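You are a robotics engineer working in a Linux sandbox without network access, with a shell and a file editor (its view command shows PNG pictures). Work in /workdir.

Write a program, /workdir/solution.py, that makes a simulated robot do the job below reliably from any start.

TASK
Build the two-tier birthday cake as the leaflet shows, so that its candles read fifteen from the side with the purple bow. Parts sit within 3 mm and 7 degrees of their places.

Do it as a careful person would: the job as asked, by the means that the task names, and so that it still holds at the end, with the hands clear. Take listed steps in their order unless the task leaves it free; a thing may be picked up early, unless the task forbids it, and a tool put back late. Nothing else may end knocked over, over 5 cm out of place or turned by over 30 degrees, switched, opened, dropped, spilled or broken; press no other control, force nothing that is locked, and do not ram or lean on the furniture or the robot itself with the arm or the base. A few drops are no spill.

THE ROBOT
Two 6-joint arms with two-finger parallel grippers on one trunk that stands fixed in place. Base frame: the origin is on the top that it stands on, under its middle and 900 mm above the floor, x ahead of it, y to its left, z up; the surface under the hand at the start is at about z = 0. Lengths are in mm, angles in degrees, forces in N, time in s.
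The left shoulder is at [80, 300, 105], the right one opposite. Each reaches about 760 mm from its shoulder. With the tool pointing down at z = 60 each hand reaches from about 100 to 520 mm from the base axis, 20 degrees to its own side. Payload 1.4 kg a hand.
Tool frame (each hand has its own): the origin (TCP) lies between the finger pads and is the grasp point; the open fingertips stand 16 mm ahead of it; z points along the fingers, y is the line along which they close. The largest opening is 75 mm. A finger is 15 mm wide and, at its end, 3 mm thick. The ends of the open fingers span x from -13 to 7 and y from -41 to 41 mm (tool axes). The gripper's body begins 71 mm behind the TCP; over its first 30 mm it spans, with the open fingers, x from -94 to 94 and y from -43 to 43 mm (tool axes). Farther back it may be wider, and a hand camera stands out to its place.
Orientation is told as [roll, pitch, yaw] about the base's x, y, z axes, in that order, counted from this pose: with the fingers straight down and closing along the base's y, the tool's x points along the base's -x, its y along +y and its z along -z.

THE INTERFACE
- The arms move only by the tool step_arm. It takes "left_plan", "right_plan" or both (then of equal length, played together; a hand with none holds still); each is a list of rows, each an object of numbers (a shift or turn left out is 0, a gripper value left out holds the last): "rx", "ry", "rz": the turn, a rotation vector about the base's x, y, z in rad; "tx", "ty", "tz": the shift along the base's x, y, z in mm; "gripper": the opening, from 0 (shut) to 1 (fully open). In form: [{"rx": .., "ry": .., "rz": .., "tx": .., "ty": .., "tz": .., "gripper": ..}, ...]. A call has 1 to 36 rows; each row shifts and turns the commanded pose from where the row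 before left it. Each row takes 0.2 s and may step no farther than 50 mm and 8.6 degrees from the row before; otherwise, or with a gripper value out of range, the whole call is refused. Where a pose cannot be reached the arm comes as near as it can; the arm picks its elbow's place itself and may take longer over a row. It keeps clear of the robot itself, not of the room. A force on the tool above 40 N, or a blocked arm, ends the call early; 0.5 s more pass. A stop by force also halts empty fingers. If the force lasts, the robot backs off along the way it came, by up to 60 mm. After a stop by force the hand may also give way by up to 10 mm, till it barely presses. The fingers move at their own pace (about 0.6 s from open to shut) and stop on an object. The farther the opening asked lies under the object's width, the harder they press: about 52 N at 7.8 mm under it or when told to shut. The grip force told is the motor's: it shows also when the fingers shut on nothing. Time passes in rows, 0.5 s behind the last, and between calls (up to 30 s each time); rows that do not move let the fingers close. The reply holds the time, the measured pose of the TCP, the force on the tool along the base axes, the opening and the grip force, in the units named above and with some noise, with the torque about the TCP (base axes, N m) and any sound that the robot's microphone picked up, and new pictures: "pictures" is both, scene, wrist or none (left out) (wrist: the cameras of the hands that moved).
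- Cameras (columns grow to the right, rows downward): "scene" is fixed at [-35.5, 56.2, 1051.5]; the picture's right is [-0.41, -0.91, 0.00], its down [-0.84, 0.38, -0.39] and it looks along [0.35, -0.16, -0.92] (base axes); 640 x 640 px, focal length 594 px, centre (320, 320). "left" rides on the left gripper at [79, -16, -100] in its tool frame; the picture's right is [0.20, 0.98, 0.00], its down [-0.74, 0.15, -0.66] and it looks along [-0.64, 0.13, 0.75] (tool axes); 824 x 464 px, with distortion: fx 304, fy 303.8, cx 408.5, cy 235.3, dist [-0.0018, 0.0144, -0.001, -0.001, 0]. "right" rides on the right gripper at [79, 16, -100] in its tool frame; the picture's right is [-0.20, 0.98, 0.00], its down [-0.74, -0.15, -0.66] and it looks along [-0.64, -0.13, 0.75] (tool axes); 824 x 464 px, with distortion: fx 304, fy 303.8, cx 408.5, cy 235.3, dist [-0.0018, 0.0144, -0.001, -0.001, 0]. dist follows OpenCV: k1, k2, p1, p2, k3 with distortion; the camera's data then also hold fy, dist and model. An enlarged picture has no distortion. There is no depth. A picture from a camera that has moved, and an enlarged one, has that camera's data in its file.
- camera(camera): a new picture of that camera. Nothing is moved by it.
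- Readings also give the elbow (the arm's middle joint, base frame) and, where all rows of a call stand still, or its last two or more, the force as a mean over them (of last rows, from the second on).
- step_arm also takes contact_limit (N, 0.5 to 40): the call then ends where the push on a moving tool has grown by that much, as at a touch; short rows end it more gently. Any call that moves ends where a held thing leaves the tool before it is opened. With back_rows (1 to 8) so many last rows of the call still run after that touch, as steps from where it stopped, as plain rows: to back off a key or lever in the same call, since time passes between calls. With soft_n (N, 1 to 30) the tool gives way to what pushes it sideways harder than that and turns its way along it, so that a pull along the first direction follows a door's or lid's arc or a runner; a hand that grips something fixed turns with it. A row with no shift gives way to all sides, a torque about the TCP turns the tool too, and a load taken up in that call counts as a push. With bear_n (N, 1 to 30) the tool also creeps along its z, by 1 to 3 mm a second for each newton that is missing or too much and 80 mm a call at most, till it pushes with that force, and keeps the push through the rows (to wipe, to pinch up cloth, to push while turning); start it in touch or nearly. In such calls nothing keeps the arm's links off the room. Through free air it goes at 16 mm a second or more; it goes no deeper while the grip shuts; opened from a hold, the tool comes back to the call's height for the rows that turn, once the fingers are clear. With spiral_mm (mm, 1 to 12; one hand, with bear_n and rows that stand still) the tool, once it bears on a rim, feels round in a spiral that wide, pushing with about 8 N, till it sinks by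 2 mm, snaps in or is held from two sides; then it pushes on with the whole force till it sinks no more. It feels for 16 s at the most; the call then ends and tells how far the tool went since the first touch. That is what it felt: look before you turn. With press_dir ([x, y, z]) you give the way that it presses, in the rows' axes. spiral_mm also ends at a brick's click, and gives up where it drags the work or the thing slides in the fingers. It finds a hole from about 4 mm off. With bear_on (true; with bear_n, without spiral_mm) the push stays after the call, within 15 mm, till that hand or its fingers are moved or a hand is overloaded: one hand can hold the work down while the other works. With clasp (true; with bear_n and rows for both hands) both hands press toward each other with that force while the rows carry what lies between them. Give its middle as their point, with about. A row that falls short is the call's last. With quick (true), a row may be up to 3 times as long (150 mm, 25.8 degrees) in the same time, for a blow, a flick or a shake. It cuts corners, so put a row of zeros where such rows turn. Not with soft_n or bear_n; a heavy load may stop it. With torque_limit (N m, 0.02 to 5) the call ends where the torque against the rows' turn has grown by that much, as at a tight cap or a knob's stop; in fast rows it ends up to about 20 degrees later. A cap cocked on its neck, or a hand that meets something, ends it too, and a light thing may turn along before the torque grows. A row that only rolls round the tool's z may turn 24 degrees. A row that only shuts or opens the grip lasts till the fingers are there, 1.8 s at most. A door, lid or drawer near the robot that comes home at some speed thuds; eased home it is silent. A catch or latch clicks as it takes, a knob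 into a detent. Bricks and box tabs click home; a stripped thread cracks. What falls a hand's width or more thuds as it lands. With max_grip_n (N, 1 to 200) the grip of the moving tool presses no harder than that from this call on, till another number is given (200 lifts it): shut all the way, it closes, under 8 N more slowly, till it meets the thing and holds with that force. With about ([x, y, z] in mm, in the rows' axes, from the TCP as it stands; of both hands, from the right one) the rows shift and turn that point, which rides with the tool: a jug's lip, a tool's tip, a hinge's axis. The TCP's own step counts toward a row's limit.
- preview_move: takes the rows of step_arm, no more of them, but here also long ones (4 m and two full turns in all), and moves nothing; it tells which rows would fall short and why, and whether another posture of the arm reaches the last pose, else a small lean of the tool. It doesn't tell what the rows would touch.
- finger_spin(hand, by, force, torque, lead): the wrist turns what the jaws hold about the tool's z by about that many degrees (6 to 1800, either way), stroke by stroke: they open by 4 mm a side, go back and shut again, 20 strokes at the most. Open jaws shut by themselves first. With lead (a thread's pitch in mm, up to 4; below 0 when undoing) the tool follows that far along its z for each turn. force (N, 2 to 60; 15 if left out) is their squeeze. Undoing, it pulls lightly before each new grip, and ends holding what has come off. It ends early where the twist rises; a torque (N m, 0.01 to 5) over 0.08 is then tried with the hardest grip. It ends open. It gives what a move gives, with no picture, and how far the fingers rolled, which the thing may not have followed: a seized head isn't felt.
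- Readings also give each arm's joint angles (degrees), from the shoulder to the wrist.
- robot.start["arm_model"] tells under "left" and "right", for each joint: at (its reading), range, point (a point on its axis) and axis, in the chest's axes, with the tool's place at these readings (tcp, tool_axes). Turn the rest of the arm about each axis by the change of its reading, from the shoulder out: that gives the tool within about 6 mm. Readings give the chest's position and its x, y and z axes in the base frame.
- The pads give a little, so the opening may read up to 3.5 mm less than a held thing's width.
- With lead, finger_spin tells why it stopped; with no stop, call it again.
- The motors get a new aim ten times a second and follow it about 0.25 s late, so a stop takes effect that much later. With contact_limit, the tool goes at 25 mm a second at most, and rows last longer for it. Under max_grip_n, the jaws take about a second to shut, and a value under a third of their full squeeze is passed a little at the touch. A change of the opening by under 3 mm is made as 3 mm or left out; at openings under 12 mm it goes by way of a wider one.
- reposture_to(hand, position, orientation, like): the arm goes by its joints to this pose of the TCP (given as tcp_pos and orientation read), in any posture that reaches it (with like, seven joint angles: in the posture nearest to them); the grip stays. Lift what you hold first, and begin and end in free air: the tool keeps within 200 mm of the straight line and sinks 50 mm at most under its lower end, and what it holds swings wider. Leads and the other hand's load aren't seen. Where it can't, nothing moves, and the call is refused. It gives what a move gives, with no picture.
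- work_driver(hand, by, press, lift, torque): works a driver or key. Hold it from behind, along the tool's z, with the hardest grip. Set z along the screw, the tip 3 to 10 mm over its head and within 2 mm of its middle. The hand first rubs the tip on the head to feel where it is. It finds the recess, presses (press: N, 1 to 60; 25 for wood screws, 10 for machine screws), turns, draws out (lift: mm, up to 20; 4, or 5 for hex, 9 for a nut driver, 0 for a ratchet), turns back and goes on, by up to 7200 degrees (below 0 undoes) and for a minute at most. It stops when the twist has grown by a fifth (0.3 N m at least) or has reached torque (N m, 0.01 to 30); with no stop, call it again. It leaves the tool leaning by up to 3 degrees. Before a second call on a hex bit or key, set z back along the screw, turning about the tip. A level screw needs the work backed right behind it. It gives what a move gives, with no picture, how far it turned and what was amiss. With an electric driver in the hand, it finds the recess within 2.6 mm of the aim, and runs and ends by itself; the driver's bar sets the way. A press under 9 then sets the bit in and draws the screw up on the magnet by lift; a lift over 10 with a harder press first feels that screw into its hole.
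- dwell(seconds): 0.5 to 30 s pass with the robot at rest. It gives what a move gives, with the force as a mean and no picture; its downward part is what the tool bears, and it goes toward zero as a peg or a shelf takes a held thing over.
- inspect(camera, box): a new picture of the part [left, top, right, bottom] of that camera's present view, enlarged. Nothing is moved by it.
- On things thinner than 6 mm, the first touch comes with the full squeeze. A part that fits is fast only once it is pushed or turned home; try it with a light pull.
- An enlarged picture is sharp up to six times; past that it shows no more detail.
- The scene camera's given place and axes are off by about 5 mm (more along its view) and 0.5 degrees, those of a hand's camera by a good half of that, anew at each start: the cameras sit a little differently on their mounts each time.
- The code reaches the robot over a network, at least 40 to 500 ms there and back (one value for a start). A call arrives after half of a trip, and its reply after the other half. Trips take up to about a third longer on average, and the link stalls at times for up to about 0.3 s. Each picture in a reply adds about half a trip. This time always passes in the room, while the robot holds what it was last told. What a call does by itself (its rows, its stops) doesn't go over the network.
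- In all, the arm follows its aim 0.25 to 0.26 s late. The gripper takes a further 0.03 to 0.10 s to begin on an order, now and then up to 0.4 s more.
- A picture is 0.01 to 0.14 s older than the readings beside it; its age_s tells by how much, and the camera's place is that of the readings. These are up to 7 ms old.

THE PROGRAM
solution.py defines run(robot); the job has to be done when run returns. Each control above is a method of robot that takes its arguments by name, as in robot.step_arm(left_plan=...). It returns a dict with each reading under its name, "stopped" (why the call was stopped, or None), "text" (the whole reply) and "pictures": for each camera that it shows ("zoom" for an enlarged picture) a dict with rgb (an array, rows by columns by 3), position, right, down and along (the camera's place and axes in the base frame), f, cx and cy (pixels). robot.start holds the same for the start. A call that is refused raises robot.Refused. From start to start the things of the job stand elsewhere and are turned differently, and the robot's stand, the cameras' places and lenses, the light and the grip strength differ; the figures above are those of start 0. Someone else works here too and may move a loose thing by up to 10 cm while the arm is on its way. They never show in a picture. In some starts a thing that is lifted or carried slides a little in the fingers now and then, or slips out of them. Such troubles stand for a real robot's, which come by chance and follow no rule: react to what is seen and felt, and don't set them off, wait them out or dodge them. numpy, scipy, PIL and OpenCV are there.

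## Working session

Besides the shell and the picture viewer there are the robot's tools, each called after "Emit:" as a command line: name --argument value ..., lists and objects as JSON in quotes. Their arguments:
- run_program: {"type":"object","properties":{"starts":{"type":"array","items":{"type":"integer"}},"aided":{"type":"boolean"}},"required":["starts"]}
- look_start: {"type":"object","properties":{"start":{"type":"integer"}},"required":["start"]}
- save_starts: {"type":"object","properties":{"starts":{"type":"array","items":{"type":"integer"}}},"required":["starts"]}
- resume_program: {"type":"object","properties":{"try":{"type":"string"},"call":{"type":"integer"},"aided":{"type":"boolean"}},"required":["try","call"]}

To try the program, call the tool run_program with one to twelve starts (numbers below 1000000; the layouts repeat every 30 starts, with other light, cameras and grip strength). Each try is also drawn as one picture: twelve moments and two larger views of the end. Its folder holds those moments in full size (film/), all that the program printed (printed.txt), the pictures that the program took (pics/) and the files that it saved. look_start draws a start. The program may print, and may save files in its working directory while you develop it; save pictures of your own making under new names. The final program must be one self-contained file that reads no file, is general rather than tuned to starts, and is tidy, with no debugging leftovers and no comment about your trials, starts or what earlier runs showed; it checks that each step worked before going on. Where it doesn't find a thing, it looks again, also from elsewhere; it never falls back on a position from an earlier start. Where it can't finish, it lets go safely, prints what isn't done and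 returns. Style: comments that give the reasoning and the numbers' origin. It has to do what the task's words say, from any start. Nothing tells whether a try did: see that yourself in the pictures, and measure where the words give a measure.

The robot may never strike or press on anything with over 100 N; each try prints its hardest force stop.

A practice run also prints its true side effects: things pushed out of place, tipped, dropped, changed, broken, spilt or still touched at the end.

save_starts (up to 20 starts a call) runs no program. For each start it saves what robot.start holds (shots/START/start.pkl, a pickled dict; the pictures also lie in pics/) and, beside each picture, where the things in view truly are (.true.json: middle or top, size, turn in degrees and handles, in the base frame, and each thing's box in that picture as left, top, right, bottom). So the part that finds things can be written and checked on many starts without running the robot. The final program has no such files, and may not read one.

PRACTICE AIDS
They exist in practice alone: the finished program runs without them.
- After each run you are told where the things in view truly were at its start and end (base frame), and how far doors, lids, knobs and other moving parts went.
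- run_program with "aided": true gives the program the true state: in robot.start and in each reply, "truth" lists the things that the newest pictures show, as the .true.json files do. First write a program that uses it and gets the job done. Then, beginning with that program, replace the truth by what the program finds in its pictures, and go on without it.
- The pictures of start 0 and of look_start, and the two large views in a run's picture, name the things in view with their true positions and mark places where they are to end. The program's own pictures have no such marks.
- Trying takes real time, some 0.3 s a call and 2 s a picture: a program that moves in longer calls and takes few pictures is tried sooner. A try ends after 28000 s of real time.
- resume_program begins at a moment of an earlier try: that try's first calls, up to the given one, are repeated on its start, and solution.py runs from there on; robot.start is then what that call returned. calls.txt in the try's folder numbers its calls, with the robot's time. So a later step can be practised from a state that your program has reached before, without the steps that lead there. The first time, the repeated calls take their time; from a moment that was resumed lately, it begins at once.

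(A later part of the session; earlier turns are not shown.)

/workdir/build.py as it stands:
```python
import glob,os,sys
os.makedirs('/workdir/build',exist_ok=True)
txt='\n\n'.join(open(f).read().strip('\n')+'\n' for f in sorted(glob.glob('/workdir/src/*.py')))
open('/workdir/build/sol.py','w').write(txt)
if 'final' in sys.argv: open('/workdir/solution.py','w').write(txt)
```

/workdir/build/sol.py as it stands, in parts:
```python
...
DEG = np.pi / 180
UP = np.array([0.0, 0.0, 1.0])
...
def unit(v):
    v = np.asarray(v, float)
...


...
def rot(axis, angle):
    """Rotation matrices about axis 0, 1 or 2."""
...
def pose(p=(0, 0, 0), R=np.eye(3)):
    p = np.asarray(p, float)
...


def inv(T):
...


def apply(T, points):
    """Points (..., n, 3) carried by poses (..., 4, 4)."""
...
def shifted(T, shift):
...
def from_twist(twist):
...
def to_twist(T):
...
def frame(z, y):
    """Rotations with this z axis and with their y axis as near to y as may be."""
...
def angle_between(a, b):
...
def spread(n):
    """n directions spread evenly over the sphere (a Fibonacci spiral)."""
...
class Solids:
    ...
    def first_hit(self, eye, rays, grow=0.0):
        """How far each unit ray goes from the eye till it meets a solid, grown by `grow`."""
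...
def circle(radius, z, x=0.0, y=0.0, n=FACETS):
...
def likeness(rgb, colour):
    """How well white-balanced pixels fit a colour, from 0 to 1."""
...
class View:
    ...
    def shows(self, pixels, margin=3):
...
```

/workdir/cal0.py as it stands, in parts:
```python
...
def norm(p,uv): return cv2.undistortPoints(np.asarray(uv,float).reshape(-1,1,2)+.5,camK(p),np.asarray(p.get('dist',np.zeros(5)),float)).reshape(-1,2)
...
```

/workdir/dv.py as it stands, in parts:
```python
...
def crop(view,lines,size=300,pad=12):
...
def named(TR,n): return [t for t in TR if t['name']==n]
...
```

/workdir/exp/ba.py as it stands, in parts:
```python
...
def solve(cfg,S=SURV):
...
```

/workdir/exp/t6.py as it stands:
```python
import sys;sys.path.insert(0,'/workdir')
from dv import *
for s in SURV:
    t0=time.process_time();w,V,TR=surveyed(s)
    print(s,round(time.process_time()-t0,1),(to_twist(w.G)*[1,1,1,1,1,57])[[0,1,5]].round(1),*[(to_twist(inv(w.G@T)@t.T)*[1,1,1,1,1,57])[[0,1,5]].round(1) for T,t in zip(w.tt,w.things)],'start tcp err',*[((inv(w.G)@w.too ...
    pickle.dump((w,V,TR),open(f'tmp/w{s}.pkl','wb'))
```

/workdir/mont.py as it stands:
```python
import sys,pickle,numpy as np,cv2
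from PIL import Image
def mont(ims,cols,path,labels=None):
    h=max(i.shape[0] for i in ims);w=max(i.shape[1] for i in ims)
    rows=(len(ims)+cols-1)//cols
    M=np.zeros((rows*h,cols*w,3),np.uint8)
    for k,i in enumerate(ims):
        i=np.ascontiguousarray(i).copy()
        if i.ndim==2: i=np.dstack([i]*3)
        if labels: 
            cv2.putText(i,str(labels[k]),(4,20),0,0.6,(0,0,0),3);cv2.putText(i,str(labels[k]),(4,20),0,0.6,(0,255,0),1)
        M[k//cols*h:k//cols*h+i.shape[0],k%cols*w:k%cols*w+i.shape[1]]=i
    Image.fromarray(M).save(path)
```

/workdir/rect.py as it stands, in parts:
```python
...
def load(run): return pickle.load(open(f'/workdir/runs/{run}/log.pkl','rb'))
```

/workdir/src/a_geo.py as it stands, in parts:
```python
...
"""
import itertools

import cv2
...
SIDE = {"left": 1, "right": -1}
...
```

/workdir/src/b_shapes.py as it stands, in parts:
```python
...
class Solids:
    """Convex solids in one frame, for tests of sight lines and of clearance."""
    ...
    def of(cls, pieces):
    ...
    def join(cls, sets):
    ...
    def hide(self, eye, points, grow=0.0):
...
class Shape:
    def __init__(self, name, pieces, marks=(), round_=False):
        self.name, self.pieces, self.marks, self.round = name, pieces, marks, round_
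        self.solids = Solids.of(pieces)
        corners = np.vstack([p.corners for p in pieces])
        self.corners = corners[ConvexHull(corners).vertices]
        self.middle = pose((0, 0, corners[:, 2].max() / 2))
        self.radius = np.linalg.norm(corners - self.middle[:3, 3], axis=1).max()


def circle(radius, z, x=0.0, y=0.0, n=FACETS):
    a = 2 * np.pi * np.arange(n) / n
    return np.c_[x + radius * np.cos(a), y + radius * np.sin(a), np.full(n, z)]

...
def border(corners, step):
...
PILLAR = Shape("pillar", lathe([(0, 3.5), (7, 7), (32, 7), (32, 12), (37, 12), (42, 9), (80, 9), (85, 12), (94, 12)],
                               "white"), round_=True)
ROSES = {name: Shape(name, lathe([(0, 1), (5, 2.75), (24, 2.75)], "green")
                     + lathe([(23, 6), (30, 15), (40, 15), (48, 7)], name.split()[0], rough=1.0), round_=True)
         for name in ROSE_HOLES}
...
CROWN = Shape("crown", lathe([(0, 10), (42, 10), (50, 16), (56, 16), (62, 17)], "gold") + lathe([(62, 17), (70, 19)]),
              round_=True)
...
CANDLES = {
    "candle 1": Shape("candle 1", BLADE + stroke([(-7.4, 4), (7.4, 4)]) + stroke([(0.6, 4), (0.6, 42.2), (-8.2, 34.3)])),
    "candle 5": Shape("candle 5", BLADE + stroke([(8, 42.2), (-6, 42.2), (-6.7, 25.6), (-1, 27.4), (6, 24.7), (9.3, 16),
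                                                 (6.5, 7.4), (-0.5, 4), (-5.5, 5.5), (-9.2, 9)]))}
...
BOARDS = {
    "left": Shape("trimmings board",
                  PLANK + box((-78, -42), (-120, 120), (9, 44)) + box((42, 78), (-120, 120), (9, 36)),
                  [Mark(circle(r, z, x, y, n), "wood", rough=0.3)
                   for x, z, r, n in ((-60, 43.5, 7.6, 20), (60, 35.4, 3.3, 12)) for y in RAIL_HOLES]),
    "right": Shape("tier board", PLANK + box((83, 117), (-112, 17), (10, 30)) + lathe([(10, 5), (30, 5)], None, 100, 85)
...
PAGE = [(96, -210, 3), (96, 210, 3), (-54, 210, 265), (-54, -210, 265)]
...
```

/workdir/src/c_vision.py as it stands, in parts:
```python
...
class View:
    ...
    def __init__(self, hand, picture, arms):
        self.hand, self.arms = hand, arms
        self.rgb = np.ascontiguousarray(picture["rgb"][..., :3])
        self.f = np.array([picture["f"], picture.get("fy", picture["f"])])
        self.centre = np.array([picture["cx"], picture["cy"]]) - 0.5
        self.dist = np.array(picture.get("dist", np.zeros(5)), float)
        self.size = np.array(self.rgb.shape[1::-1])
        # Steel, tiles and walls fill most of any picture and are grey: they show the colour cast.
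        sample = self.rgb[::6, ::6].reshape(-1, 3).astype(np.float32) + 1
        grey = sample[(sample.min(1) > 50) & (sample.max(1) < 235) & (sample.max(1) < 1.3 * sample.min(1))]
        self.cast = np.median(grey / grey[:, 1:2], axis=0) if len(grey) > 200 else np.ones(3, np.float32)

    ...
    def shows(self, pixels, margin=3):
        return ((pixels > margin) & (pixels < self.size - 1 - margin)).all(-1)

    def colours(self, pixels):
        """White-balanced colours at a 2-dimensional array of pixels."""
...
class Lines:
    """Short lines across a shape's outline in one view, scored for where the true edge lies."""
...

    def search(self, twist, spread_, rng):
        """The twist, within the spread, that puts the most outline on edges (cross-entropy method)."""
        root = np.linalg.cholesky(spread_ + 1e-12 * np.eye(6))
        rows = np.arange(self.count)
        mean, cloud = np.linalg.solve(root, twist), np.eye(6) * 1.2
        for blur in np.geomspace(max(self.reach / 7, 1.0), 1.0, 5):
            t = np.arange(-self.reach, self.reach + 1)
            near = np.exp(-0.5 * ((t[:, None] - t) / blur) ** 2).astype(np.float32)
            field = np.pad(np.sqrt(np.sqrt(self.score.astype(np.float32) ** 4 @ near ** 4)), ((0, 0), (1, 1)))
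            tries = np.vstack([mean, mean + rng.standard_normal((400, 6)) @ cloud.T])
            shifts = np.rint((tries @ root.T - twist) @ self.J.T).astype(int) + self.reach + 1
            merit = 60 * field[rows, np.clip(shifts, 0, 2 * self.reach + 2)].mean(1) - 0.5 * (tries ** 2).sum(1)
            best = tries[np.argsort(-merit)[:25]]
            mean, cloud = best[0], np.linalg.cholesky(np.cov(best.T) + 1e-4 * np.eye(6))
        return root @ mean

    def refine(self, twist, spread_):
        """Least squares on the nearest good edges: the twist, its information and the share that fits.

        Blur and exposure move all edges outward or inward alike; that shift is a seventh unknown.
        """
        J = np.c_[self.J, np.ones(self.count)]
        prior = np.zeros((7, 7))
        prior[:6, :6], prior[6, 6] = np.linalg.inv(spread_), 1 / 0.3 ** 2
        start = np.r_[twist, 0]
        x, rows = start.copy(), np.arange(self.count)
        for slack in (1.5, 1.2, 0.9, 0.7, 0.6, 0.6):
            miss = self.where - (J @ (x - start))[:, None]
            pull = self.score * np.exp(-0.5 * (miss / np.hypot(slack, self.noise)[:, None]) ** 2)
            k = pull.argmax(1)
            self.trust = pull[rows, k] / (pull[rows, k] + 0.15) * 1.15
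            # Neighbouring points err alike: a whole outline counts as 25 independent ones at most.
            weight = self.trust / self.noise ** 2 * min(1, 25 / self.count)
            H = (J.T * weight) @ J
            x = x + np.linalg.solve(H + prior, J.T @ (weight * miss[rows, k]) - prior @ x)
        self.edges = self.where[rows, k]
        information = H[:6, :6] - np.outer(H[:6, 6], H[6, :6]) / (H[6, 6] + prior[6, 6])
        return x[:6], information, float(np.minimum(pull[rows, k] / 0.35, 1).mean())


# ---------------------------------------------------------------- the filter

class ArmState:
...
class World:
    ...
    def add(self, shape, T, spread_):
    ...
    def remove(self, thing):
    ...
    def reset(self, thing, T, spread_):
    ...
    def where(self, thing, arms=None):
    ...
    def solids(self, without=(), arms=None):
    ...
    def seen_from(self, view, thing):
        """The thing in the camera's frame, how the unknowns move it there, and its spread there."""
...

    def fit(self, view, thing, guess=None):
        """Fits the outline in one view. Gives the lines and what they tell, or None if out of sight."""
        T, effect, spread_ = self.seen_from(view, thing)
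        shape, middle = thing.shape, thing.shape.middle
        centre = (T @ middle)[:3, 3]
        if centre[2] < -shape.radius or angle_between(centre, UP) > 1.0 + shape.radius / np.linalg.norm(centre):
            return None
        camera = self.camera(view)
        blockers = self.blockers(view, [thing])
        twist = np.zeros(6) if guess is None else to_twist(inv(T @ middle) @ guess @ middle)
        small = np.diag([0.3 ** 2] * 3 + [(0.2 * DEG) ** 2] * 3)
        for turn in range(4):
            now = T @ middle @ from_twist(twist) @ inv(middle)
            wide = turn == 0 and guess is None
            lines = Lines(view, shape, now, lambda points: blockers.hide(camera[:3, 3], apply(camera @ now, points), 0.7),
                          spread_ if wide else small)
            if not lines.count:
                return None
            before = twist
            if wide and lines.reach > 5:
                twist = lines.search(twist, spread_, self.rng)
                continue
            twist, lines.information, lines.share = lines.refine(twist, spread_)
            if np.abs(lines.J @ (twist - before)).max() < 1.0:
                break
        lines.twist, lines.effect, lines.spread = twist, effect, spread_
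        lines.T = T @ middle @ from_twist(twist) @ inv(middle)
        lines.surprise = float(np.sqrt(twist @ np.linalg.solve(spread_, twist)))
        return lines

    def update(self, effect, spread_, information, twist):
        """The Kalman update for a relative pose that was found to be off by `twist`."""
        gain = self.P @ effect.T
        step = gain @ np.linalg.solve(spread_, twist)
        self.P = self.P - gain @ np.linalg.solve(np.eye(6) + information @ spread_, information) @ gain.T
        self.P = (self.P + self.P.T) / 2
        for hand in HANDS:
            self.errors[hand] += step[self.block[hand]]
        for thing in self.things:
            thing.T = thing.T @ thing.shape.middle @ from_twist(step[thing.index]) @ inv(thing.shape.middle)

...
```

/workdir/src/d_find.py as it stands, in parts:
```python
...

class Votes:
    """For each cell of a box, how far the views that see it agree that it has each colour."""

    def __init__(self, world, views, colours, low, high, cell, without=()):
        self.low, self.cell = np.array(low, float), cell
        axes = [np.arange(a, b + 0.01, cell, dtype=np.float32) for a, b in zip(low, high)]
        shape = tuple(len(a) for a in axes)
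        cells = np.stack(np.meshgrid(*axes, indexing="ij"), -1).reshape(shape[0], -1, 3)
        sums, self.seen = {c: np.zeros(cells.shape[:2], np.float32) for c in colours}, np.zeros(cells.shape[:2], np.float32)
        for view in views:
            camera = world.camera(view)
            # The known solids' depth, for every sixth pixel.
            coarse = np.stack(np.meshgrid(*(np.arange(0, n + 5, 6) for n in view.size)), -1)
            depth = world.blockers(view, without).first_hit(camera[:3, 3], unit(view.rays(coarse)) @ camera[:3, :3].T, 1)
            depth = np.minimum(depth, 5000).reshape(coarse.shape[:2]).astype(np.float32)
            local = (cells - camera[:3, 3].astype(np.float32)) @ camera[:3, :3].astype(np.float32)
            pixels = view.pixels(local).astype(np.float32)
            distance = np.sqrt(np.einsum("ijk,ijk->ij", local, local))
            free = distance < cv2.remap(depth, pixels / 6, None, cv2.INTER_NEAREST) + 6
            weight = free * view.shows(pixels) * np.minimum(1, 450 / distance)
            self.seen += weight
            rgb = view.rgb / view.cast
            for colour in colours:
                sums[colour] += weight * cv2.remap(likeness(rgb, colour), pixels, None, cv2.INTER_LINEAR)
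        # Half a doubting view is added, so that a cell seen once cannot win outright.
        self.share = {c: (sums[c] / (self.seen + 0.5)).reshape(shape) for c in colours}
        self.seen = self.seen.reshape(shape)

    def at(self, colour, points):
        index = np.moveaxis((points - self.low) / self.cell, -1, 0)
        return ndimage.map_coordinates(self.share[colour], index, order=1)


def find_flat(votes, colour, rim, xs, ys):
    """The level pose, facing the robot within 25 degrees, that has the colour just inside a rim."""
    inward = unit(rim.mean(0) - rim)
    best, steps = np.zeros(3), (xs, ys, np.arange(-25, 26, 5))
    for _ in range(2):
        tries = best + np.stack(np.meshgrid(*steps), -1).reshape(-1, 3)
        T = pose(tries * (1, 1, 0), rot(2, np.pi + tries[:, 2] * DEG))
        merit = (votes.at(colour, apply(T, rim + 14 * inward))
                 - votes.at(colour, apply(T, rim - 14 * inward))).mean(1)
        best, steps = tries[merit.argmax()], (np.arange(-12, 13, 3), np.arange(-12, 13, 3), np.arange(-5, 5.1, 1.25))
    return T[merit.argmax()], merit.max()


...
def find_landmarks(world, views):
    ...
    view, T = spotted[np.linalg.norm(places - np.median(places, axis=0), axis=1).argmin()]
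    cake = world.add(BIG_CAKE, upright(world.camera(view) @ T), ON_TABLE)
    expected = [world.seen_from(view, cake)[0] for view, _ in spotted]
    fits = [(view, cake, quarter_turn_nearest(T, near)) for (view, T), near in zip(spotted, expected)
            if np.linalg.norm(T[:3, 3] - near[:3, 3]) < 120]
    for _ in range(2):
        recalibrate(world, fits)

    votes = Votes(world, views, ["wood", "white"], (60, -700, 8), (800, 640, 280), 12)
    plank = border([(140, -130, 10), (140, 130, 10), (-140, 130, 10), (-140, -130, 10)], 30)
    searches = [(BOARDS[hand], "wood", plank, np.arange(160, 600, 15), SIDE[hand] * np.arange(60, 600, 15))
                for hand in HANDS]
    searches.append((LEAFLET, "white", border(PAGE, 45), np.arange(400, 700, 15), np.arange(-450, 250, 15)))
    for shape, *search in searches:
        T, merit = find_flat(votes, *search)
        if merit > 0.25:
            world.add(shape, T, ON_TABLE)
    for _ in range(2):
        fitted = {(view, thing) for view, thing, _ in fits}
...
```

```bash
cd /workdir && python3 - <<'E'
import re
s=open('src/c_vision.py').read()
old=s[s.index("    def search(self, twist, spread_, rng):"):s.index("    def refine(self, twist, spread_):")]
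new='''    def field(self, blur):
        """Each line's edge scores, blurred so that a near miss still counts, with zeros at its ends."""
        t = np.arange(-self.reach, self.reach + 1)
        near = np.exp(-2 * ((t[:, None] - t) / max(self.reach / 7, 1.0) ** blur) ** 2).astype(np.float32)
        return np.pad(np.sqrt(np.sqrt(self.score.astype(np.float32) ** 4 @ near)), ((0, 0), (1, 1)))

'''
s=s.replace(old,new)
s=s.replace('''# ---------------------------------------------------------------- the filter
''','''def search(sets, twist, spread_, rng):
    """The twist, within the spread, that puts most of these Lines on edges (cross-entropy method)."""
    root = np.linalg.cholesky(spread_ + 1e-12 * np.eye(6))
    mean, cloud = np.linalg.solve(root, twist), np.eye(6) * 1.2
    for blur in np.linspace(1, 0, 5):
        tries = np.vstack([mean, mean + rng.standard_normal((400, 6)) @ cloud.T])
        merit = -0.5 * (tries ** 2).sum(1)
        for lines in sets:
            shifts = np.rint((tries @ root.T - twist) @ lines.J.T).astype(int) + lines.reach + 1
            merit += 60 * lines.field(blur)[np.arange(lines.count), np.clip(shifts, 0, 2 * lines.reach + 2)].mean(1)
        best = tries[np.argsort(-merit)[:25]]
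        mean, cloud = best[0], np.linalg.cholesky(np.cov(best.T) + 1e-4 * np.eye(6))
    return root @ mean


# ---------------------------------------------------------------- the filter
''')
old=s[s.index("    def fit(self, view, thing, guess=None):"):s.index("    def update(self, effect")]
new='''    def lines(self, view, thing, T, spread_):
        """The Lines of a thing if it stood at T in the camera's frame, or None if it is out of sight."""
        centre = (T @ thing.shape.middle)[:3, 3]
        if angle_between(centre, UP) > 1.0 + thing.shape.radius / np.linalg.norm(centre):
            return None
        camera, blockers = self.camera(view), self.blockers(view, [thing])
        lines = Lines(view, thing.shape, T, lambda points: blockers.hide(camera[:3, 3], apply(camera @ T, points), 0.7), spread_)
        return lines if lines.count else None

    def fit(self, view, thing, guess=None):
        """Fits the outline in one view. Gives the lines and what they tell, or None if out of sight."""
        T, effect, spread_ = self.seen_from(view, thing)
        middle = thing.shape.middle
        twist = np.zeros(6) if guess is None else to_twist(inv(T @ middle) @ guess @ middle)
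        small = np.diag([0.3 ** 2] * 3 + [(0.2 * DEG) ** 2] * 3)
        for turn in range(4):
            wide = turn == 0 and guess is None
            lines = self.lines(view, thing, thing.shape.moved(T, twist), spread_ if wide else small)
            if lines is None:
                return None
            before = twist
            if wide and lines.reach > 5:
                twist = search([lines], twist, spread_, self.rng)
                continue
            twist, lines.information, lines.share = lines.refine(twist, spread_)
            if np.abs(lines.J @ (twist - before)).max() < 1.0:
                break
        lines.twist, lines.effect, lines.spread, lines.T = twist, effect, spread_, thing.shape.moved(T, twist)
        lines.surprise = float(np.sqrt(twist @ np.linalg.solve(spread_, twist)))
        return lines

'''
s=s.replace(old,new)
s=s.replace("thing.T = thing.T @ thing.shape.middle @ from_twist(step[thing.index]) @ inv(thing.shape.middle)","thing.T = thing.shape.moved(thing.T, step[thing.index])")
open('src/c_vision.py','w').write(s)
s=open('src/b_shapes.py').read()
s=s.replace('''        self.radius = np.linalg.norm(corners - self.middle[:3, 3], axis=1).max()
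''','''        self.radius = np.linalg.norm(corners - self.middle[:3, 3], axis=1).max()

    def moved(self, T, twist):
        """Poses T changed by twists in the shape's own axes, about its middle."""
        return T @ self.middle @ from_twist(twist) @ inv(self.middle)
''')
open('src/b_shapes.py','w').write(s)
E
cat >> src/d_find.py <<'E'


def guesses(votes, shape, rng, count):
    """The poses at which a shape's colours lie inside it and not round it, with their merits."""
    low, high = shape.corners.min(0) - 10, shape.corners.max(0) + 10
    cloud = rng.uniform(low, high, (12000, 3))
    clear = shape.solids.gap(cloud, 0) > 4
    tests = []
    for colour in dict.fromkeys(p.colour for p in shape.pieces[::-1] if p.colour):
        gap = Solids.of([p for p in shape.pieces if p.colour == colour]).gap(cloud, 0)
        tests.append((colour, cloud[gap < -1][:30], cloud[clear & (gap < 9)][:40]))

    def merit(T):
        return sum(votes.at(c, apply(T, inside)).mean(-1) - votes.at(c, apply(T, round_)).mean(-1)
                   for c, inside, round_ in tests) / len(tests)

    # Blobs of the main colour, as thick as a part, are where to try all ways that the shape can lie.
    colour, inside, _ = tests[0]
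    blobs = (ndimage.gaussian_filter(votes.share[colour], 4 / votes.cell)
             - 0.7 * ndimage.gaussian_filter(votes.share[colour], 16 / votes.cell))
    peaks = np.argwhere((blobs == ndimage.maximum_filter(blobs, int(30 / votes.cell))) & (blobs > 0.08))
    peaks = peaks[np.argsort(-blobs[tuple(peaks.T)])[:count]]
    turns = frame(spread(100), (0.36, 0.48, 0.8))
    if not shape.round:
        turns = np.concatenate([turns @ rot(2, a) for a in np.arange(0, 180, 30) * DEG])
    anchors = np.unique(np.round(np.percentile(inside[:, 2], [10, 30, 50, 70, 90]) / 10) * 10)
    around = np.concatenate([pose(R=turns) @ pose((0, 0, -z)) for z in anchors])
    found = []
    for peak in peaks:
        tries = shifted(around, votes.low + votes.cell * peak)
        T = tries[merit(tries).argmax()]
        for size in (1, 0.7, 0.5, 0.3):
            twists = rng.standard_normal((120, 6)) * size * np.r_[3, 3, 5, np.array([10, 10, 15]) * DEG]
            tries = np.concatenate([T[None], shape.moved(T, twists)])
            merits = merit(tries)
            T = tries[merits.argmax()]
        found.append((merits.max(), T))
    return sorted(found, key=lambda f: -f[0])


def line_up(world, views, thing):
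    """Moves a roughly known thing onto its outlines in several views at once; learns nothing yet.

    Gives the share of its outline that is found there, and the fit in each view.
    """
    ranked = []
    for view in views:
        T, _, spread_ = world.seen_from(view, thing)
        lines = world.lines(view, thing, T, spread_)
        if lines is not None:
            ranked.append((lines.count / lines.whole / np.linalg.norm(T[:3, 3]), view, lines))
    ranked = sorted(ranked, key=lambda r: -r[0])[:6]
    if not ranked:
        return 0, []
    doubt = world.P[thing.index, thing.index].copy()
    thing.T = thing.shape.moved(thing.T, search([r[2] for r in ranked], np.zeros(6), doubt, world.rng))
    sets = [world.lines(view, thing, world.seen_from(view, thing)[0], doubt / 9) for _, view, _ in ranked]
    thing.T = thing.shape.moved(thing.T, search([s for s in sets if s is not None], np.zeros(6), doubt / 9, world.rng))
    world.reset(thing, thing.T, (0.7, 1.5))
    fits = [(view, lines) for _, view, _ in ranked for lines in [world.fit(view, thing)] if lines is not None]
    world.reset(thing, thing.T, (5, 15))
    # As with the votes, a doubting half view is added.
    return sum(lines.share for _, lines in fits) / (len(fits) + 0.5), fits
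E
cat > exp/t8.py <<'E'
import sys;sys.path.insert(0,'/workdir')
from dv import *
names={'pillar':'white cake pillar','red rose':'red rose pick','yellow rose':'yellow rose pick','crown':'gold crown topper','candle 1':'purple one candle','candle 5':'purple five candle'}
for s in map(int,sys.argv[1:]):
    w,V,TR=pickle.load(open(f'tmp/w{s}.pkl','rb'));t0=time.process_time()
    vo=Votes(w,V,['white','red','yellow','green','gold','purple'],(60,-680,3),(760,620,125),5);t1=time.process_time()
    ims=[];lab=[]
    for shape,n in ((PILLAR,14),(ROSES['red rose'],4),(ROSES['yellow rose'],6),(CROWN,6),(CANDLES['candle 1'],4),(CANDLES['candle 5'],4)):
        tt=np.array([apply(w.G,[t['centre']])[0] for t in named(TR,names[shape.name])]);out=[]
        for m,T in guesses(vo,shape,w.rng,n):
            if m<0.12: continue
            th=w.add(shape,T,(3,8));sh,fits=line_up(w,V,th);c=(th.T@shape.middle)[:3,3];d=np.linalg.norm(tt-c,axis=1).min()
            out.append(f'{m:.2f}/{sh:.2f}/{d:.0f}')
            if d<25 and fits: ims.append(crop(*fits[0],size=160));lab.append(f'{sh:.2f}')
            w.remove(th)
        print(s,shape.name,len(tt),*out)
    print('time',t1-t0,time.process_time()-t1)
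    mont(ims,9,f'tmp/a.png',lab)
E
rm -f tmp/a.png; python3 exp/t8.py 0
```

```text
0 pillar 4 0.69/0.65/396 0.66/0.48/355 0.65/0.62/463 0.62/0.50/364 0.61/0.53/265 0.60/0.41/116 0.60/0.38/452 0.60/0.39/454 0.56/0.43/440 0.53/0.67/21 0.53/0.45/518 0.53/0.42/449 0.46/0.46/212 0.44/0.80/7
0 red rose 2 0.66/0.83/2 0.64/0.79/2 0.13/0.14/103
0 yellow rose 2 0.49/0.78/3 0.35/0.60/10 0.34/0.73/16 0.32/0.48/289 0.24/0.37/99 0.24/0.67/259
0 crown 1 0.71/0.45/533 0.67/0.41/618 0.67/0.30/466 0.62/0.20/476 0.61/0.36/428 0.56/0.32/410
0 candle 1 1 0.63/0.47/73 0.59/0.64/7 0.45/0.41/240 0.44/0.16/76
0 candle 5 1 0.64/0.80/1 0.59/0.74/76 0.46/0.16/84 0.41/0.68/293
time 4.201283972 7.518683305000001
```

```bash
cd /workdir && cat > exp/t9.py <<'E'
import sys;sys.path.insert(0,'/workdir')
from dv import *
ims=[]
for s in map(int,sys.argv[1:]):
    w,V,TR=pickle.load(open(f'tmp/w{s}.pkl','rb'))
    vo=Votes(w,V,['white','gold'],(60,-680,3),(760,620,125),5)
    for a in (vo.share['white'].max(2),vo.share['gold'].max(2),np.clip(vo.seen[:,:,6]/10,0,1)):
        im=cv2.resize((a[::-1,::-1]*255).astype(np.uint8),None,fx=2,fy=2,interpolation=0);im=np.dstack([im]*3)
        for t in TR:
            if 'pillar' in t['name'] or 'crown' in t['name']:
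                c=t['centre'];cv2.circle(im,(int((620-c[1])/2.5),int((760-c[0])/2.5)),10,(255,0,0),1)
        ims.append(im)
mont(ims,3,'tmp/a.png')
E
rm -f tmp/a.png; python3 exp/t9.py 0 5 12
```

```text
(no output)
```

View /workdir/tmp/a.png

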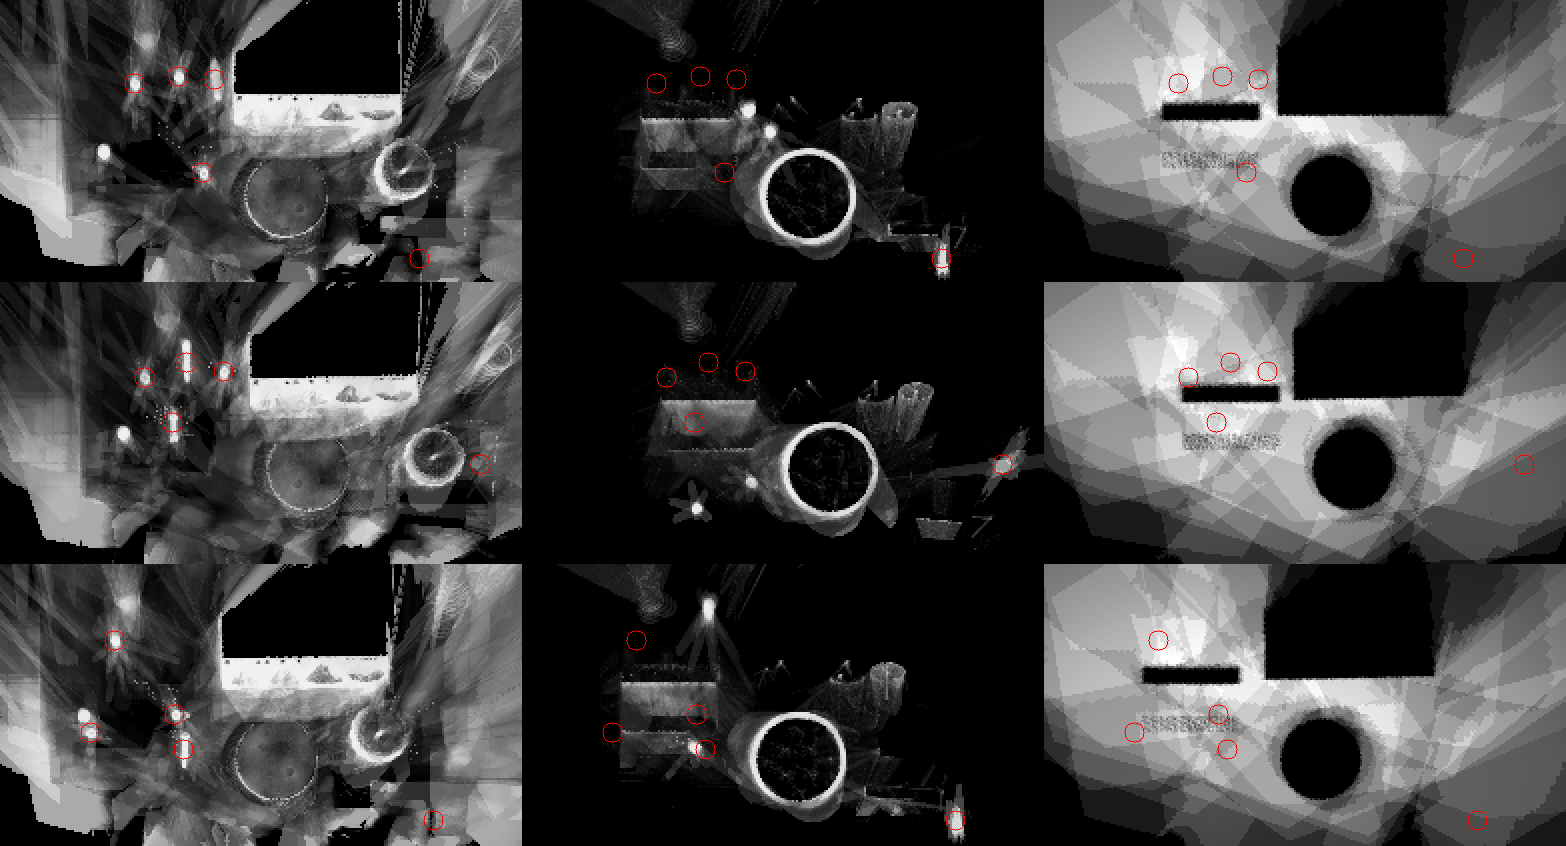

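```bash
cd /workdir && python3 - <<'E'
s=open('src/d_find.py').read()
old=s[s.index("class Votes:"):s.index("def find_flat")]
new='''class Votes:
    """For each cell of a box, how far the views that see it agree that it has each colour."""

    def __init__(self, world, views, colours, low, high, cell):
        self.low, self.cell = np.array(low, float), cell
        axes = [np.arange(a, b + 0.01, cell, dtype=np.float32) for a, b in zip(low, high)]
        shape = tuple(len(a) for a in axes)
        cells = np.stack(np.meshgrid(*axes, indexing="ij"), -1).reshape(shape[0], -1, 3)
        sums = {colour: np.zeros(cells.shape[:2] + (2,), np.float32) for colour in colours}
        boards = [t for t in world.things if t.shape in BOARDS.values()]
        for view in views:
            camera = world.camera(view)
            # The known solids' depth, for every sixth pixel.
            coarse = np.stack(np.meshgrid(*(np.arange(0, n + 5, 6) for n in view.size)), -1)
            rays = unit(view.rays(coarse)) @ camera[:3, :3].T
            depth, gaudy = (np.minimum(solids.first_hit(camera[:3, 3], rays, 2), 5000).astype(np.float32)
                            .reshape(coarse.shape[:2]) for solids in (world.blockers(view), world.blockers(view, boards)))
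            gaudy = cv2.resize(np.float32(gaudy < np.minimum(depth + 1, 5000)), tuple(view.size))
            local = (cells - camera[:3, 3].astype(np.float32)) @ camera[:3, :3].astype(np.float32)
            pixels = view.pixels(local).astype(np.float32)
            distance = np.sqrt(np.einsum("ijk,ijk->ij", local, local))
            free = distance < cv2.remap(depth, pixels / 6, None, cv2.INTER_NEAREST) + 6
            weight = (free * view.shows(pixels) * np.minimum(1, 450 / distance))[..., None]
            rgb = view.rgb / view.cast
            for colour in colours:
                # The cakes, the leaflet and the arms have the parts' colours too: a vote for a
                # cell in front of them counts little.
                like = likeness(rgb, colour)
                vote = like * (1 - 0.85 * gaudy)
                sums[colour] += weight * cv2.remap(np.dstack([vote, vote + 1 - like]), pixels, None, cv2.INTER_LINEAR)
        # Half a view is added that doubts the colour, or grants it: where little is seen,
        # neither a part nor the free space round it is believed.
        self.share = {c: (s[..., 0] / (s[..., 1] + 0.5)).reshape(shape) for c, s in sums.items()}
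        self.most = {c: ((s[..., 0] + 0.25) / (s[..., 1] + 0.5)).reshape(shape) for c, s in sums.items()}

    def at(self, colour, points, most=False):
        index = np.moveaxis((points - self.low) / self.cell, -1, 0)
        return ndimage.map_coordinates((self.most if most else self.share)[colour], index, order=1, cval=0.4 * most)


'''
s=s.replace(old,new)
s=s.replace("votes.at(c, apply(T, round_)).mean(-1)","votes.at(c, apply(T, round_), True).mean(-1)")
s=s.replace("- 0.7 * ndimage.gaussian_filter(votes.share[colour], 16 / votes.cell))","- 0.7 * ndimage.gaussian_filter(votes.most[colour], 16 / votes.cell))")
open('src/d_find.py','w').write(s)
E
rm -f tmp/a.png; python3 exp/t8.py 5 12 0
```

```text
5 pillar 4 0.51/0.61/27 0.51/0.61/29 0.42/0.59/20 0.42/0.60/21 0.41/0.60/20 0.37/0.47/647 0.36/0.44/119 0.31/0.48/665 0.26/0.38/8 0.25/0.20/36 0.25/0.54/96 0.21/0.15/520 0.19/0.18/546 0.19/0.12/521
5 red rose 2 0.57/0.83/1 0.33/0.62/20
5 yellow rose 2 0.56/0.79/3 0.52/0.85/1
5 crown 1 0.41/0.46/779 0.32/0.43/634 0.31/0.34/637 0.29/0.38/22 0.20/0.45/537 0.17/0.33/535
5 candle 1 1 0.32/0.72/74 0.28/0.78/3 0.28/0.44/14 0.13/0.40/358
5 candle 5 1 0.34/0.77/21 0.24/0.67/76 0.24/0.64/76
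time 7.207477358 6.818956895
12 pillar 4 0.50/0.74/29 0.48/0.39/14 0.40/0.52/2 0.40/0.46/2 0.39/0.70/30 0.38/0.85/2 0.35/0.41/427 0.35/0.32/36 0.34/0.49/35 0.33/0.32/419 0.30/0.41/703 0.25/0.29/75 0.20/0.16/478
12 red rose 2 0.27/0.58/7 0.16/0.62/20
12 yellow rose 2 0.28/0.81/2 0.28/0.61/16 0.15/0.30/694
12 crown 1 0.54/0.71/811 0.39/0.44/28 0.39/0.70/3 0.39/0.71/2 0.22/0.31/686 0.20/0.36/486
12 candle 1 1 0.43/0.66/1 0.24/0.40/75 0.15/0.26/36
12 candle 5 1 0.38/0.42/76 0.21/0.57/2 0.16/0.24/80
time 7.584894318 10.382532603999998
0 pillar 4 0.50/0.66/25 0.46/0.65/19 0.45/0.64/19 0.41/0.79/2 0.38/0.78/2 0.38/0.78/1 0.34/0.58/634 0.34/0.51/209 0.32/0.37/440 0.30/0.40/441 0.28/0.50/101 0.18/0.33/42
0 red rose 2 0.36/0.82/2 0.24/0.55/17
0 yellow rose 2 0.30/0.76/19 0.26/0.70/4 0.13/0.28/540 0.12/0.37/542
0 crown 1 0.45/0.46/607 0.43/0.45/16 0.43/0.67/3 0.42/0.34/533 0.22/0.41/429 0.21/0.36/420
0 candle 1 1 0.32/0.72/79 0.18/0.46/18 0.13/0.15/57
0 candle 5 1 0.31/0.79/1 0.14/0.70/85
time 7.2261757389999985 7.616213073000004
```

View /workdir/tmp/a.png

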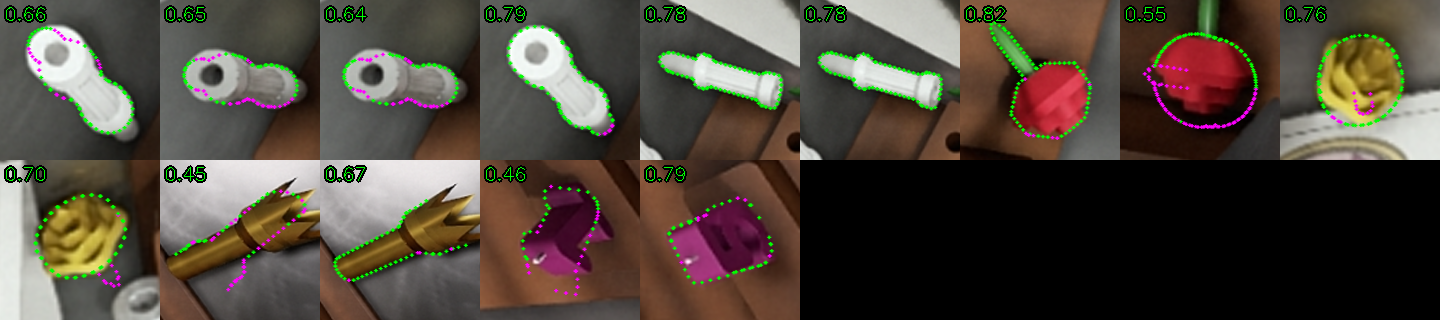

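```bash
cd /workdir && python3 - <<'E'
s=open('src/d_find.py').read()
old=s[s.index("class Votes:"):s.index("def find_flat")]
new='''class Votes:
    """Tells how far the views that see a point agree that it has a colour."""

    def __init__(self, world, views):
        self.views = []
        boards = [t for t in world.things if t.shape in BOARDS.values()]
        for view in views:
            camera = world.camera(view)
            # The depth of the known solids, with and without the boards, at every sixth pixel.
            coarse = np.stack(np.meshgrid(*(np.arange(0, n + 5, 6) for n in view.size)), -1)
            rays = unit(view.rays(coarse)) @ camera[:3, :3].T
            depth, other = (np.minimum(solids.first_hit(camera[:3, 3], rays, 2), 5000).reshape(coarse.shape[:2])
                            for solids in (world.blockers(view), world.blockers(view, boards)))
            # The cakes, the leaflet and the arms have the parts' colours too: a vote for a point
            # in front of them counts little.
            worth = np.where(other < np.minimum(depth + 1, 5000), 0.15, 1)
            self.views.append((view, camera.astype(np.float32), np.dstack([depth, worth]).astype(np.float32)))

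    def at(self, colours, points):
        """For each colour the least and the most share at the points.

        Half a view is added that doubts the colour, or grants it: where little is seen, neither
        a part nor free space is believed.
        """
        flat = points.reshape(-1, points.shape[-2], 3).astype(np.float32)
        sums = np.zeros((len(colours), 2) + flat.shape[:2], np.float32)
        for view, camera, known in self.views:
            local = (flat - camera[:3, 3]) @ camera[:3, :3]
            pixels = view.pixels(local)
            shown = view.shows(pixels)
            if not shown.any():
                continue
            distance = np.sqrt(np.einsum("ijk,ijk->ij", local, local))
            depth, worth = cv2.split(cv2.remap(known, pixels / 6, None, cv2.INTER_NEAREST))
            shown &= distance < depth + 6
            weight, worth, rgb = np.minimum(1, 450 / distance[shown]), worth[shown], view.colours(pixels)[shown]
            for (ayes, total), colour in zip(sums, colours):
                like = likeness(rgb, colour)
                ayes[shown] += weight * like * worth
                total[shown] += weight * (1 - like * (1 - worth))
        return [((ayes + np.float32([0, 0.25])[:, None, None]) / (total + 0.5)).reshape((2,) + points.shape[:-1])
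                for ayes, total in sums]

    def contrast(self, colour, T, inside, outside):
        """For poses T, how much more of the colour the inside points have than the outside ones."""
        least, most = self.at([colour], apply(T, np.vstack([inside, outside])))[0]
        return least[..., :len(inside)].mean(-1) - most[..., len(inside):].mean(-1)

    def blobs(self, colours, low, high, cell, size):
        """For each colour the middles of its blobs of about this size in a box, the clearest first."""
        cells = np.stack(np.meshgrid(*(np.arange(a, b + 0.01, cell, dtype=np.float32) for a, b in zip(low, high)),
                                     indexing="ij"), -1)
        found = {}
        for colour, (least, most) in zip(colours, self.at(colours, cells)):
            clear = (ndimage.gaussian_filter(least, size / 5 / cell) - 0.7 * ndimage.gaussian_filter(most, 0.8 * size / cell))
            peaks = (clear == ndimage.maximum_filter(clear, int(1.5 * size / cell))) & (clear > 0.08)
            found[colour] = cells[peaks][np.argsort(-clear[peaks])].astype(float)
        return found


'''
s=s.replace(old,new)
s=s.replace('''        merit = (votes.at(colour, apply(T, rim + 14 * inward))
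                 - votes.at(colour, apply(T, rim - 14 * inward))).mean(1)
''','''        merit = votes.contrast(colour, T, rim + 14 * inward, rim - 14 * inward)
''')
s=s.replace('''Votes(world, views, ["wood", "white"], (60, -700, 8), (800, 640, 280), 12)''','Votes(world, views)')
s=s.replace("(140, 130, 10), (-140, 130, 10), (-140, -130, 10)], 30)","(140, 130, 10), (-140, 130, 10), (-140, -130, 10)], 45)")
s=s.replace("np.arange(160, 600, 15), SIDE[hand] * np.arange(60, 600, 15)","np.arange(160, 600, 20), SIDE[hand] * np.arange(60, 600, 20)")
s=s.replace("border(PAGE, 45), np.arange(400, 700, 15), np.arange(-450, 250, 15)","border(PAGE, 60), np.arange(400, 700, 20), np.arange(-450, 250, 20)")
s=s.replace("np.arange(-25, 26, 5))","np.arange(-24, 25, 8))").replace("(np.arange(-12, 13, 3), np.arange(-12, 13, 3), np.arange(-5, 5.1, 1.25))","(np.arange(-15, 16, 3), np.arange(-15, 16, 3), np.arange(-6, 6.1, 1.5))")
old=s[s.index("def guesses("):s.index("def line_up(")]
new='''def unrest(shape, T, supports):
    """By how many mm, beyond the models' roughness, a shape at poses T floats or sinks in."""
    corners = apply(T, shape.corners[::max(1, len(shape.corners) // 30)])
    gap = corners[..., 2].min(-1)
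    return np.maximum(-gap - 3, 0) + np.maximum(np.minimum(gap, supports.gap(corners, 0).min(-1)) - 4, 0)


def guesses(world, votes, shape, blob, likely):
    """A few unlike poses near a blob at which the shape's colours lie inside it and not round it."""
    supports = Solids.join(world.solids())

    def merit(T):
        return (sum(votes.contrast(colour, T, *points) for colour, points in shape.samples.items()) / len(shape.samples)
                - 0.01 * unrest(shape, T, supports))

    turns = frame(spread(80), (0.36, 0.48, 0.8))
    if not shape.round:
        turns = np.concatenate([turns[::3] @ rot(2, a) for a in np.arange(0, 360, 45) * DEG])
    heights = next(iter(shape.samples.values()))[0][:, 2]
    anchors = np.arange(np.percentile(heights, 20), np.percentile(heights, 80), 14)
    anchors += heights.mean() - anchors.mean()
    tries = np.concatenate([pose(blob, np.concatenate([likely, turns])) @ pose((0, 0, -z)) for z in anchors])
    merits = merit(tries) + np.tile(np.r_[np.full(len(likely), 0.1), np.zeros(len(turns))], len(anchors))
    best, found = merits.max(), []
    while len(found) < 3 and merits.max() > max(0.1, best - 0.2):
        T = tries[merits.argmax()]
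        apart = angle_between(tries[:, :3, 2], T[:3, 2])
        merits[np.maximum(apart, angle_between(tries[:, :3, 0], T[:3, 0]) * (not shape.round)) < 50 * DEG] = 0
        for size in (1, 0.7, 0.4):
            twists = world.rng.standard_normal((80, 6)) * size * np.r_[3, 3, 5, 10 * DEG, 10 * DEG, 15 * DEG]
            near = np.concatenate([T[None], shape.moved(T, twists)])
            near_merits = merit(near)
            T = near[near_merits.argmax()]
        found.append((near_merits.max(), T))
    return found


'''
s=s.replace(old,new)
open('src/d_find.py','w').write(s)
s=open('src/b_shapes.py').read()
s=s.replace('''    def moved(self, T, twist):''','''    @functools.cached_property
    def samples(self):
        """For each colour, the top's first, some points that have it and some just beside them."""
        cloud = np.random.default_rng(0).uniform(self.corners.min(0) - 9, self.corners.max(0) + 9, (20000, 3))
        clear, found = self.solids.gap(cloud, 0) > 3, {}
        for colour in dict.fromkeys(p.colour for p in self.pieces[::-1] if p.colour):
            gap = Solids.of([p for p in self.pieces if p.colour == colour]).gap(cloud, 0)
            found[colour] = cloud[gap < -1.2][:20], cloud[clear & (gap < 8)][:24]
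        return found

    def moved(self, T, twist):''')
open('src/b_shapes.py','w').write(s)
s=open('src/a_geo.py').read()
s=s.replace("import itertools\n","import functools\nimport itertools\n")
open('src/a_geo.py','w').write(s)
s=open('src/c_vision.py').read()
s=s.replace('''self.f = np.array([picture["f"], picture.get("fy", picture["f"])])''','''self.f = np.float32([picture["f"], picture.get("fy", picture["f"])])''')
s=s.replace('''self.centre = np.array([picture["cx"], picture["cy"]]) - 0.5''','''self.centre = np.float32([picture["cx"], picture["cy"]]) - 0.5''')
s=s.replace('''self.dist = np.array(picture.get("dist", np.zeros(5)), float)''','''self.dist = np.float32(picture.get("dist", np.zeros(5)))''')
s=s.replace("return ((pixels > margin) & (pixels < self.size - 1 - margin)).all(-1)","inside = (pixels > margin) & (pixels < self.size - 1 - margin)\n        return inside[..., 0] & inside[..., 1]")
open('src/c_vision.py','w').write(s)
E
cat > exp/t8.py <<'E'
import sys;sys.path.insert(0,'/workdir')
from dv import *
names={'pillar':'white cake pillar','red rose':'red rose pick','yellow rose':'yellow rose pick','crown':'gold crown topper','candle 1':'purple one candle','candle 5':'purple five candle'}
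ims=[];lab=[]
for s in map(int,sys.argv[1:]):
    w,V,TR=pickle.load(open(f'tmp/w{s}.pkl','rb'));t0=time.process_time()
    vo=Votes(w,V);B=vo.blobs(['white','red','yellow','gold','purple'],(70,-660,6),(740,580,100),6,20);t1=time.process_time()
    for shape,n in ((PILLAR,12),(ROSES['red rose'],4),(ROSES['yellow rose'],4),(CROWN,5),(CANDLES['candle 1'],3),(CANDLES['candle 5'],3)):
        tt=np.array([apply(w.G,[t['centre']])[0] for t in named(TR,names[shape.name])]);out=[]
        for b in B[next(iter(shape.samples))][:n]:
            best=None;o=[]
            for m,T in guesses(w,vo,shape,b,w.things[2].T[None,:3,:3]):
                th=w.add(shape,T,(3,8));sh,fits=line_up(w,V,th);c=(th.T@shape.middle)[:3,3];d=np.linalg.norm(tt-c,axis=1).min();w.remove(th)
                o.append(f'{m*100:.0f}/{sh*100:.0f}/{d:.0f}')
                if best is None or sh+m>best[0]: best=sh+m,fits,d
            out.append(','.join(o) or '-')
            if best and best[2]<40 and best[1]: ims.append(crop(*best[1][0],size=130));lab.append(f'{best[2]:.0f}')
        print(s,shape.name,len(tt),' | '.join(out))
    print('time',t1-t0,time.process_time()-t1)
mont(ims,12,f'tmp/a.png',lab)
E
python3 exp/t6.py | cut -c1-120; rm -f tmp/a.png; python3 exp/t8.py 5 12 0
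```

```text
0 4.2 [-0.  -0.7  0.1] [-0.   0.6 -0. ] [-0.2 -0.3  0.1] [ 0.1 -0.   0.4] [ 0.1 -0.3 -0. ] start tcp err [ 0.  0. -0.] [
1 3.9 [ 0.2 -0.2  0.1] [-0.   0.5  0.2] [-0.2 -0.2  0. ] [0.3 0.1 0.1] [-0.2 -0.4 -0. ] start tcp err [-0.  0. -1.] [-0.
32 3.9 [0.  0.  0.1] [-0.2  0.5 -0.1] [-0.2 -0.7  0. ] [ 0.6  0.5 -0. ] [-0.2 -0.3  0.1] start tcp err [ 1. -0. -2.] [-1
5 4.1 [ 0.   0.8 -0.1] [-0.9 -0.5 -0.3] [0.1 0.1 0.2] [ 0.5 -0.3  0.1] [ 0.1 -0.6  0.5] start tcp err [-1. -0.  1.] [ 0.
6 5.0 [ 0.8  0.1 -0. ] [-0.1 -0.2 -0. ] [-0.4 -0.4  0.2] [-0.1  1.   0.1] [ 0.6 -0.3 -0. ] start tcp err [-1.  1.  1.] [
9 4.2 [ 0.4  1.4 -0.1] [0.1 0.1 0.2] [-0.4 -0.4  0.1] [ 0.2  0.7 -0.3] [ 0.1 -0.4 -0.4] start tcp err [ 0. -1. -0.] [-1.
10 4.2 [ 0.2  0.1 -0.1] [-0.5  0.6  0.2] [-0.1 -0.7  0.1] [ 0.6  0.6 -0.2] [-0.1 -0.4  0.1] start tcp err [-0. -0. -1.] 
11 5.4 [ 0.4  1.1 -0.1] [-0.   0.7  0.1] [-0.2 -0.5  0.5] [ 0.4  0.3 -0. ] [-0.2 -0.5 -0.5] start tcp err [ 0. -0.  0.] 
12 4.7 [ 0.3 -0.8  0. ] [0.3 0.1 0.2] [-0.3 -0.5 -0. ] [-0.   0.5  0.1] [-0.  -0.1  0. ] start tcp err [0. 1. 1.] [-1.  
18 4.2 [-0.1  0.8 -0. ] [ 0.2 -0.6  0.4] [ 0.  -0.3  0.2] [ 0.2  0.7 -0.2] [ 0.4 -0.1  0.2] start tcp err [ 0. -1. -1.] 
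20 5.7 [ 1.2  0.3 -0.1] [ 0.6 -0.1 -0.3] [ 0.1 -0.3  0.3] [0.5 0.5 0.4] [ 0.  -0.2 -0. ] start tcp err [-2.  1. -1.] [-1
24 4.4 [ 0.2 -1.6  0. ] [-0.2  0.2  0.3] [-0.2 -0.6  0.1] [ 0.3  0.6 -0. ] [ 0.2 -0.1  0.3] start tcp err [0. 2. 1.] [-1
5 pillar 4 35/23/148,32/12/132,34/21/120 | 45/33/28,49/60/28,36/25/47 | 51/86/2,47/52/6,24/22/9 | 41/72/1 | 38/51/646 | 33/69/1,23/57/28 | 40/72/2,35/35/9,25/23/17 | 38/72/1,28/44/11 | 25/75/1,25/43/5,14/14/10 | - | 24/41/108,22/23/106,18/52/107 | 20/16/529,18/16/512,16/9/522
5 red rose 2 66/82/1,34/54/16,33/51/16 | 42/63/4,32/66/14,32/52/13 | - | -
5 yellow rose 2 64/81/2,40/76/2,32/48/15 | 70/84/2 | - | -
5 crown 1 37/29/771,43/39/779,38/28/775 | 27/28/623,29/36/647,32/38/631 | 18/45/3,26/37/16,29/48/17 | - | -
5 candle 1 1 39/73/70,37/37/77,37/73/73 | 32/73/74,37/73/71,34/47/69 | 28/43/5,33/84/1,33/65/16
5 candle 5 1 35/86/2,27/29/16,33/81/18 | 36/85/1,37/80/1,36/58/10 | 31/54/70,28/68/77,26/54/85
time 1.6563182379999999 14.846799734
12 pillar 4 50/81/2,48/56/11 | 30/18/56,29/46/32,25/24/81 | 18/39/25,28/27/30,20/32/40 | 46/84/1,36/66/13 | 52/80/3,46/51/12 | 46/84/2,39/70/29 | 39/36/430,36/41/427,24/36/430 | 28/34/93,24/28/100,30/34/96 | 15/20/491 | 34/53/711 | - | 34/37/427,39/43/433,16/17/439
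12 red rose 2 40/69/5,25/45/13,28/57/7 | 20/52/10,19/52/15,18/54/14 | - | -
12 yellow rose 2 29/57/14,34/65/15,40/77/5 | 16/41/692,16/30/685 | 18/34/698,18/33/683,19/33/700 | 49/80/2,22/61/21,22/53/19
12 crown 1 48/77/812,43/48/818,44/46/828 | 43/43/31,44/46/27,30/23/17 | 39/48/25,37/26/19,36/62/11 | 39/33/22,42/48/21 | 28/28/677,25/29/679,26/33/695
12 candle 1 1 49/86/1,41/63/15,38/47/15 | 22/53/75,19/43/80,23/59/78 | 20/16/39
12 candle 5 1 42/62/78,40/45/78,42/45/75 | 26/78/3,23/47/1,26/49/2 | -
time 1.462890987999998 18.683925197999997
0 pillar 4 35/25/221,33/14/208,35/22/162 | 52/79/1 | 43/73/1,42/55/12 | 45/74/1 | 50/79/1,49/66/17 | 47/43/3,48/78/1,26/28/22 | 39/44/6,26/27/50,22/36/29 | 39/58/628 | 39/54/626 | 30/38/109,18/37/141,24/34/116 | 20/26/109,20/27/116,21/29/127 | 34/42/439,22/36/440,20/26/443
0 red rose 2 49/82/3,26/53/14,28/58/22 | 42/84/1,26/49/18,28/58/22
0 yellow rose 2 21/68/15,32/58/16,43/85/2 | 21/85/8,37/80/2,32/60/10 | 14/40/557,15/36/545,15/30/561 | 12/22/529,14/25/537
0 crown 1 46/60/532,41/39/549,43/41/537 | 40/39/594,41/44/593,47/60/606 | 47/67/3,38/35/20,43/35/3 | 47/60/3,43/34/3,47/34/33 | 37/33/23,38/29/32
0 candle 1 1 37/69/78,34/71/81,37/54/76 | 19/85/1 | -
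0 candle 5 1 33/84/1,33/61/19,36/70/20 | 25/74/75 | -
time 1.5345488560000007 15.560375321999999
```

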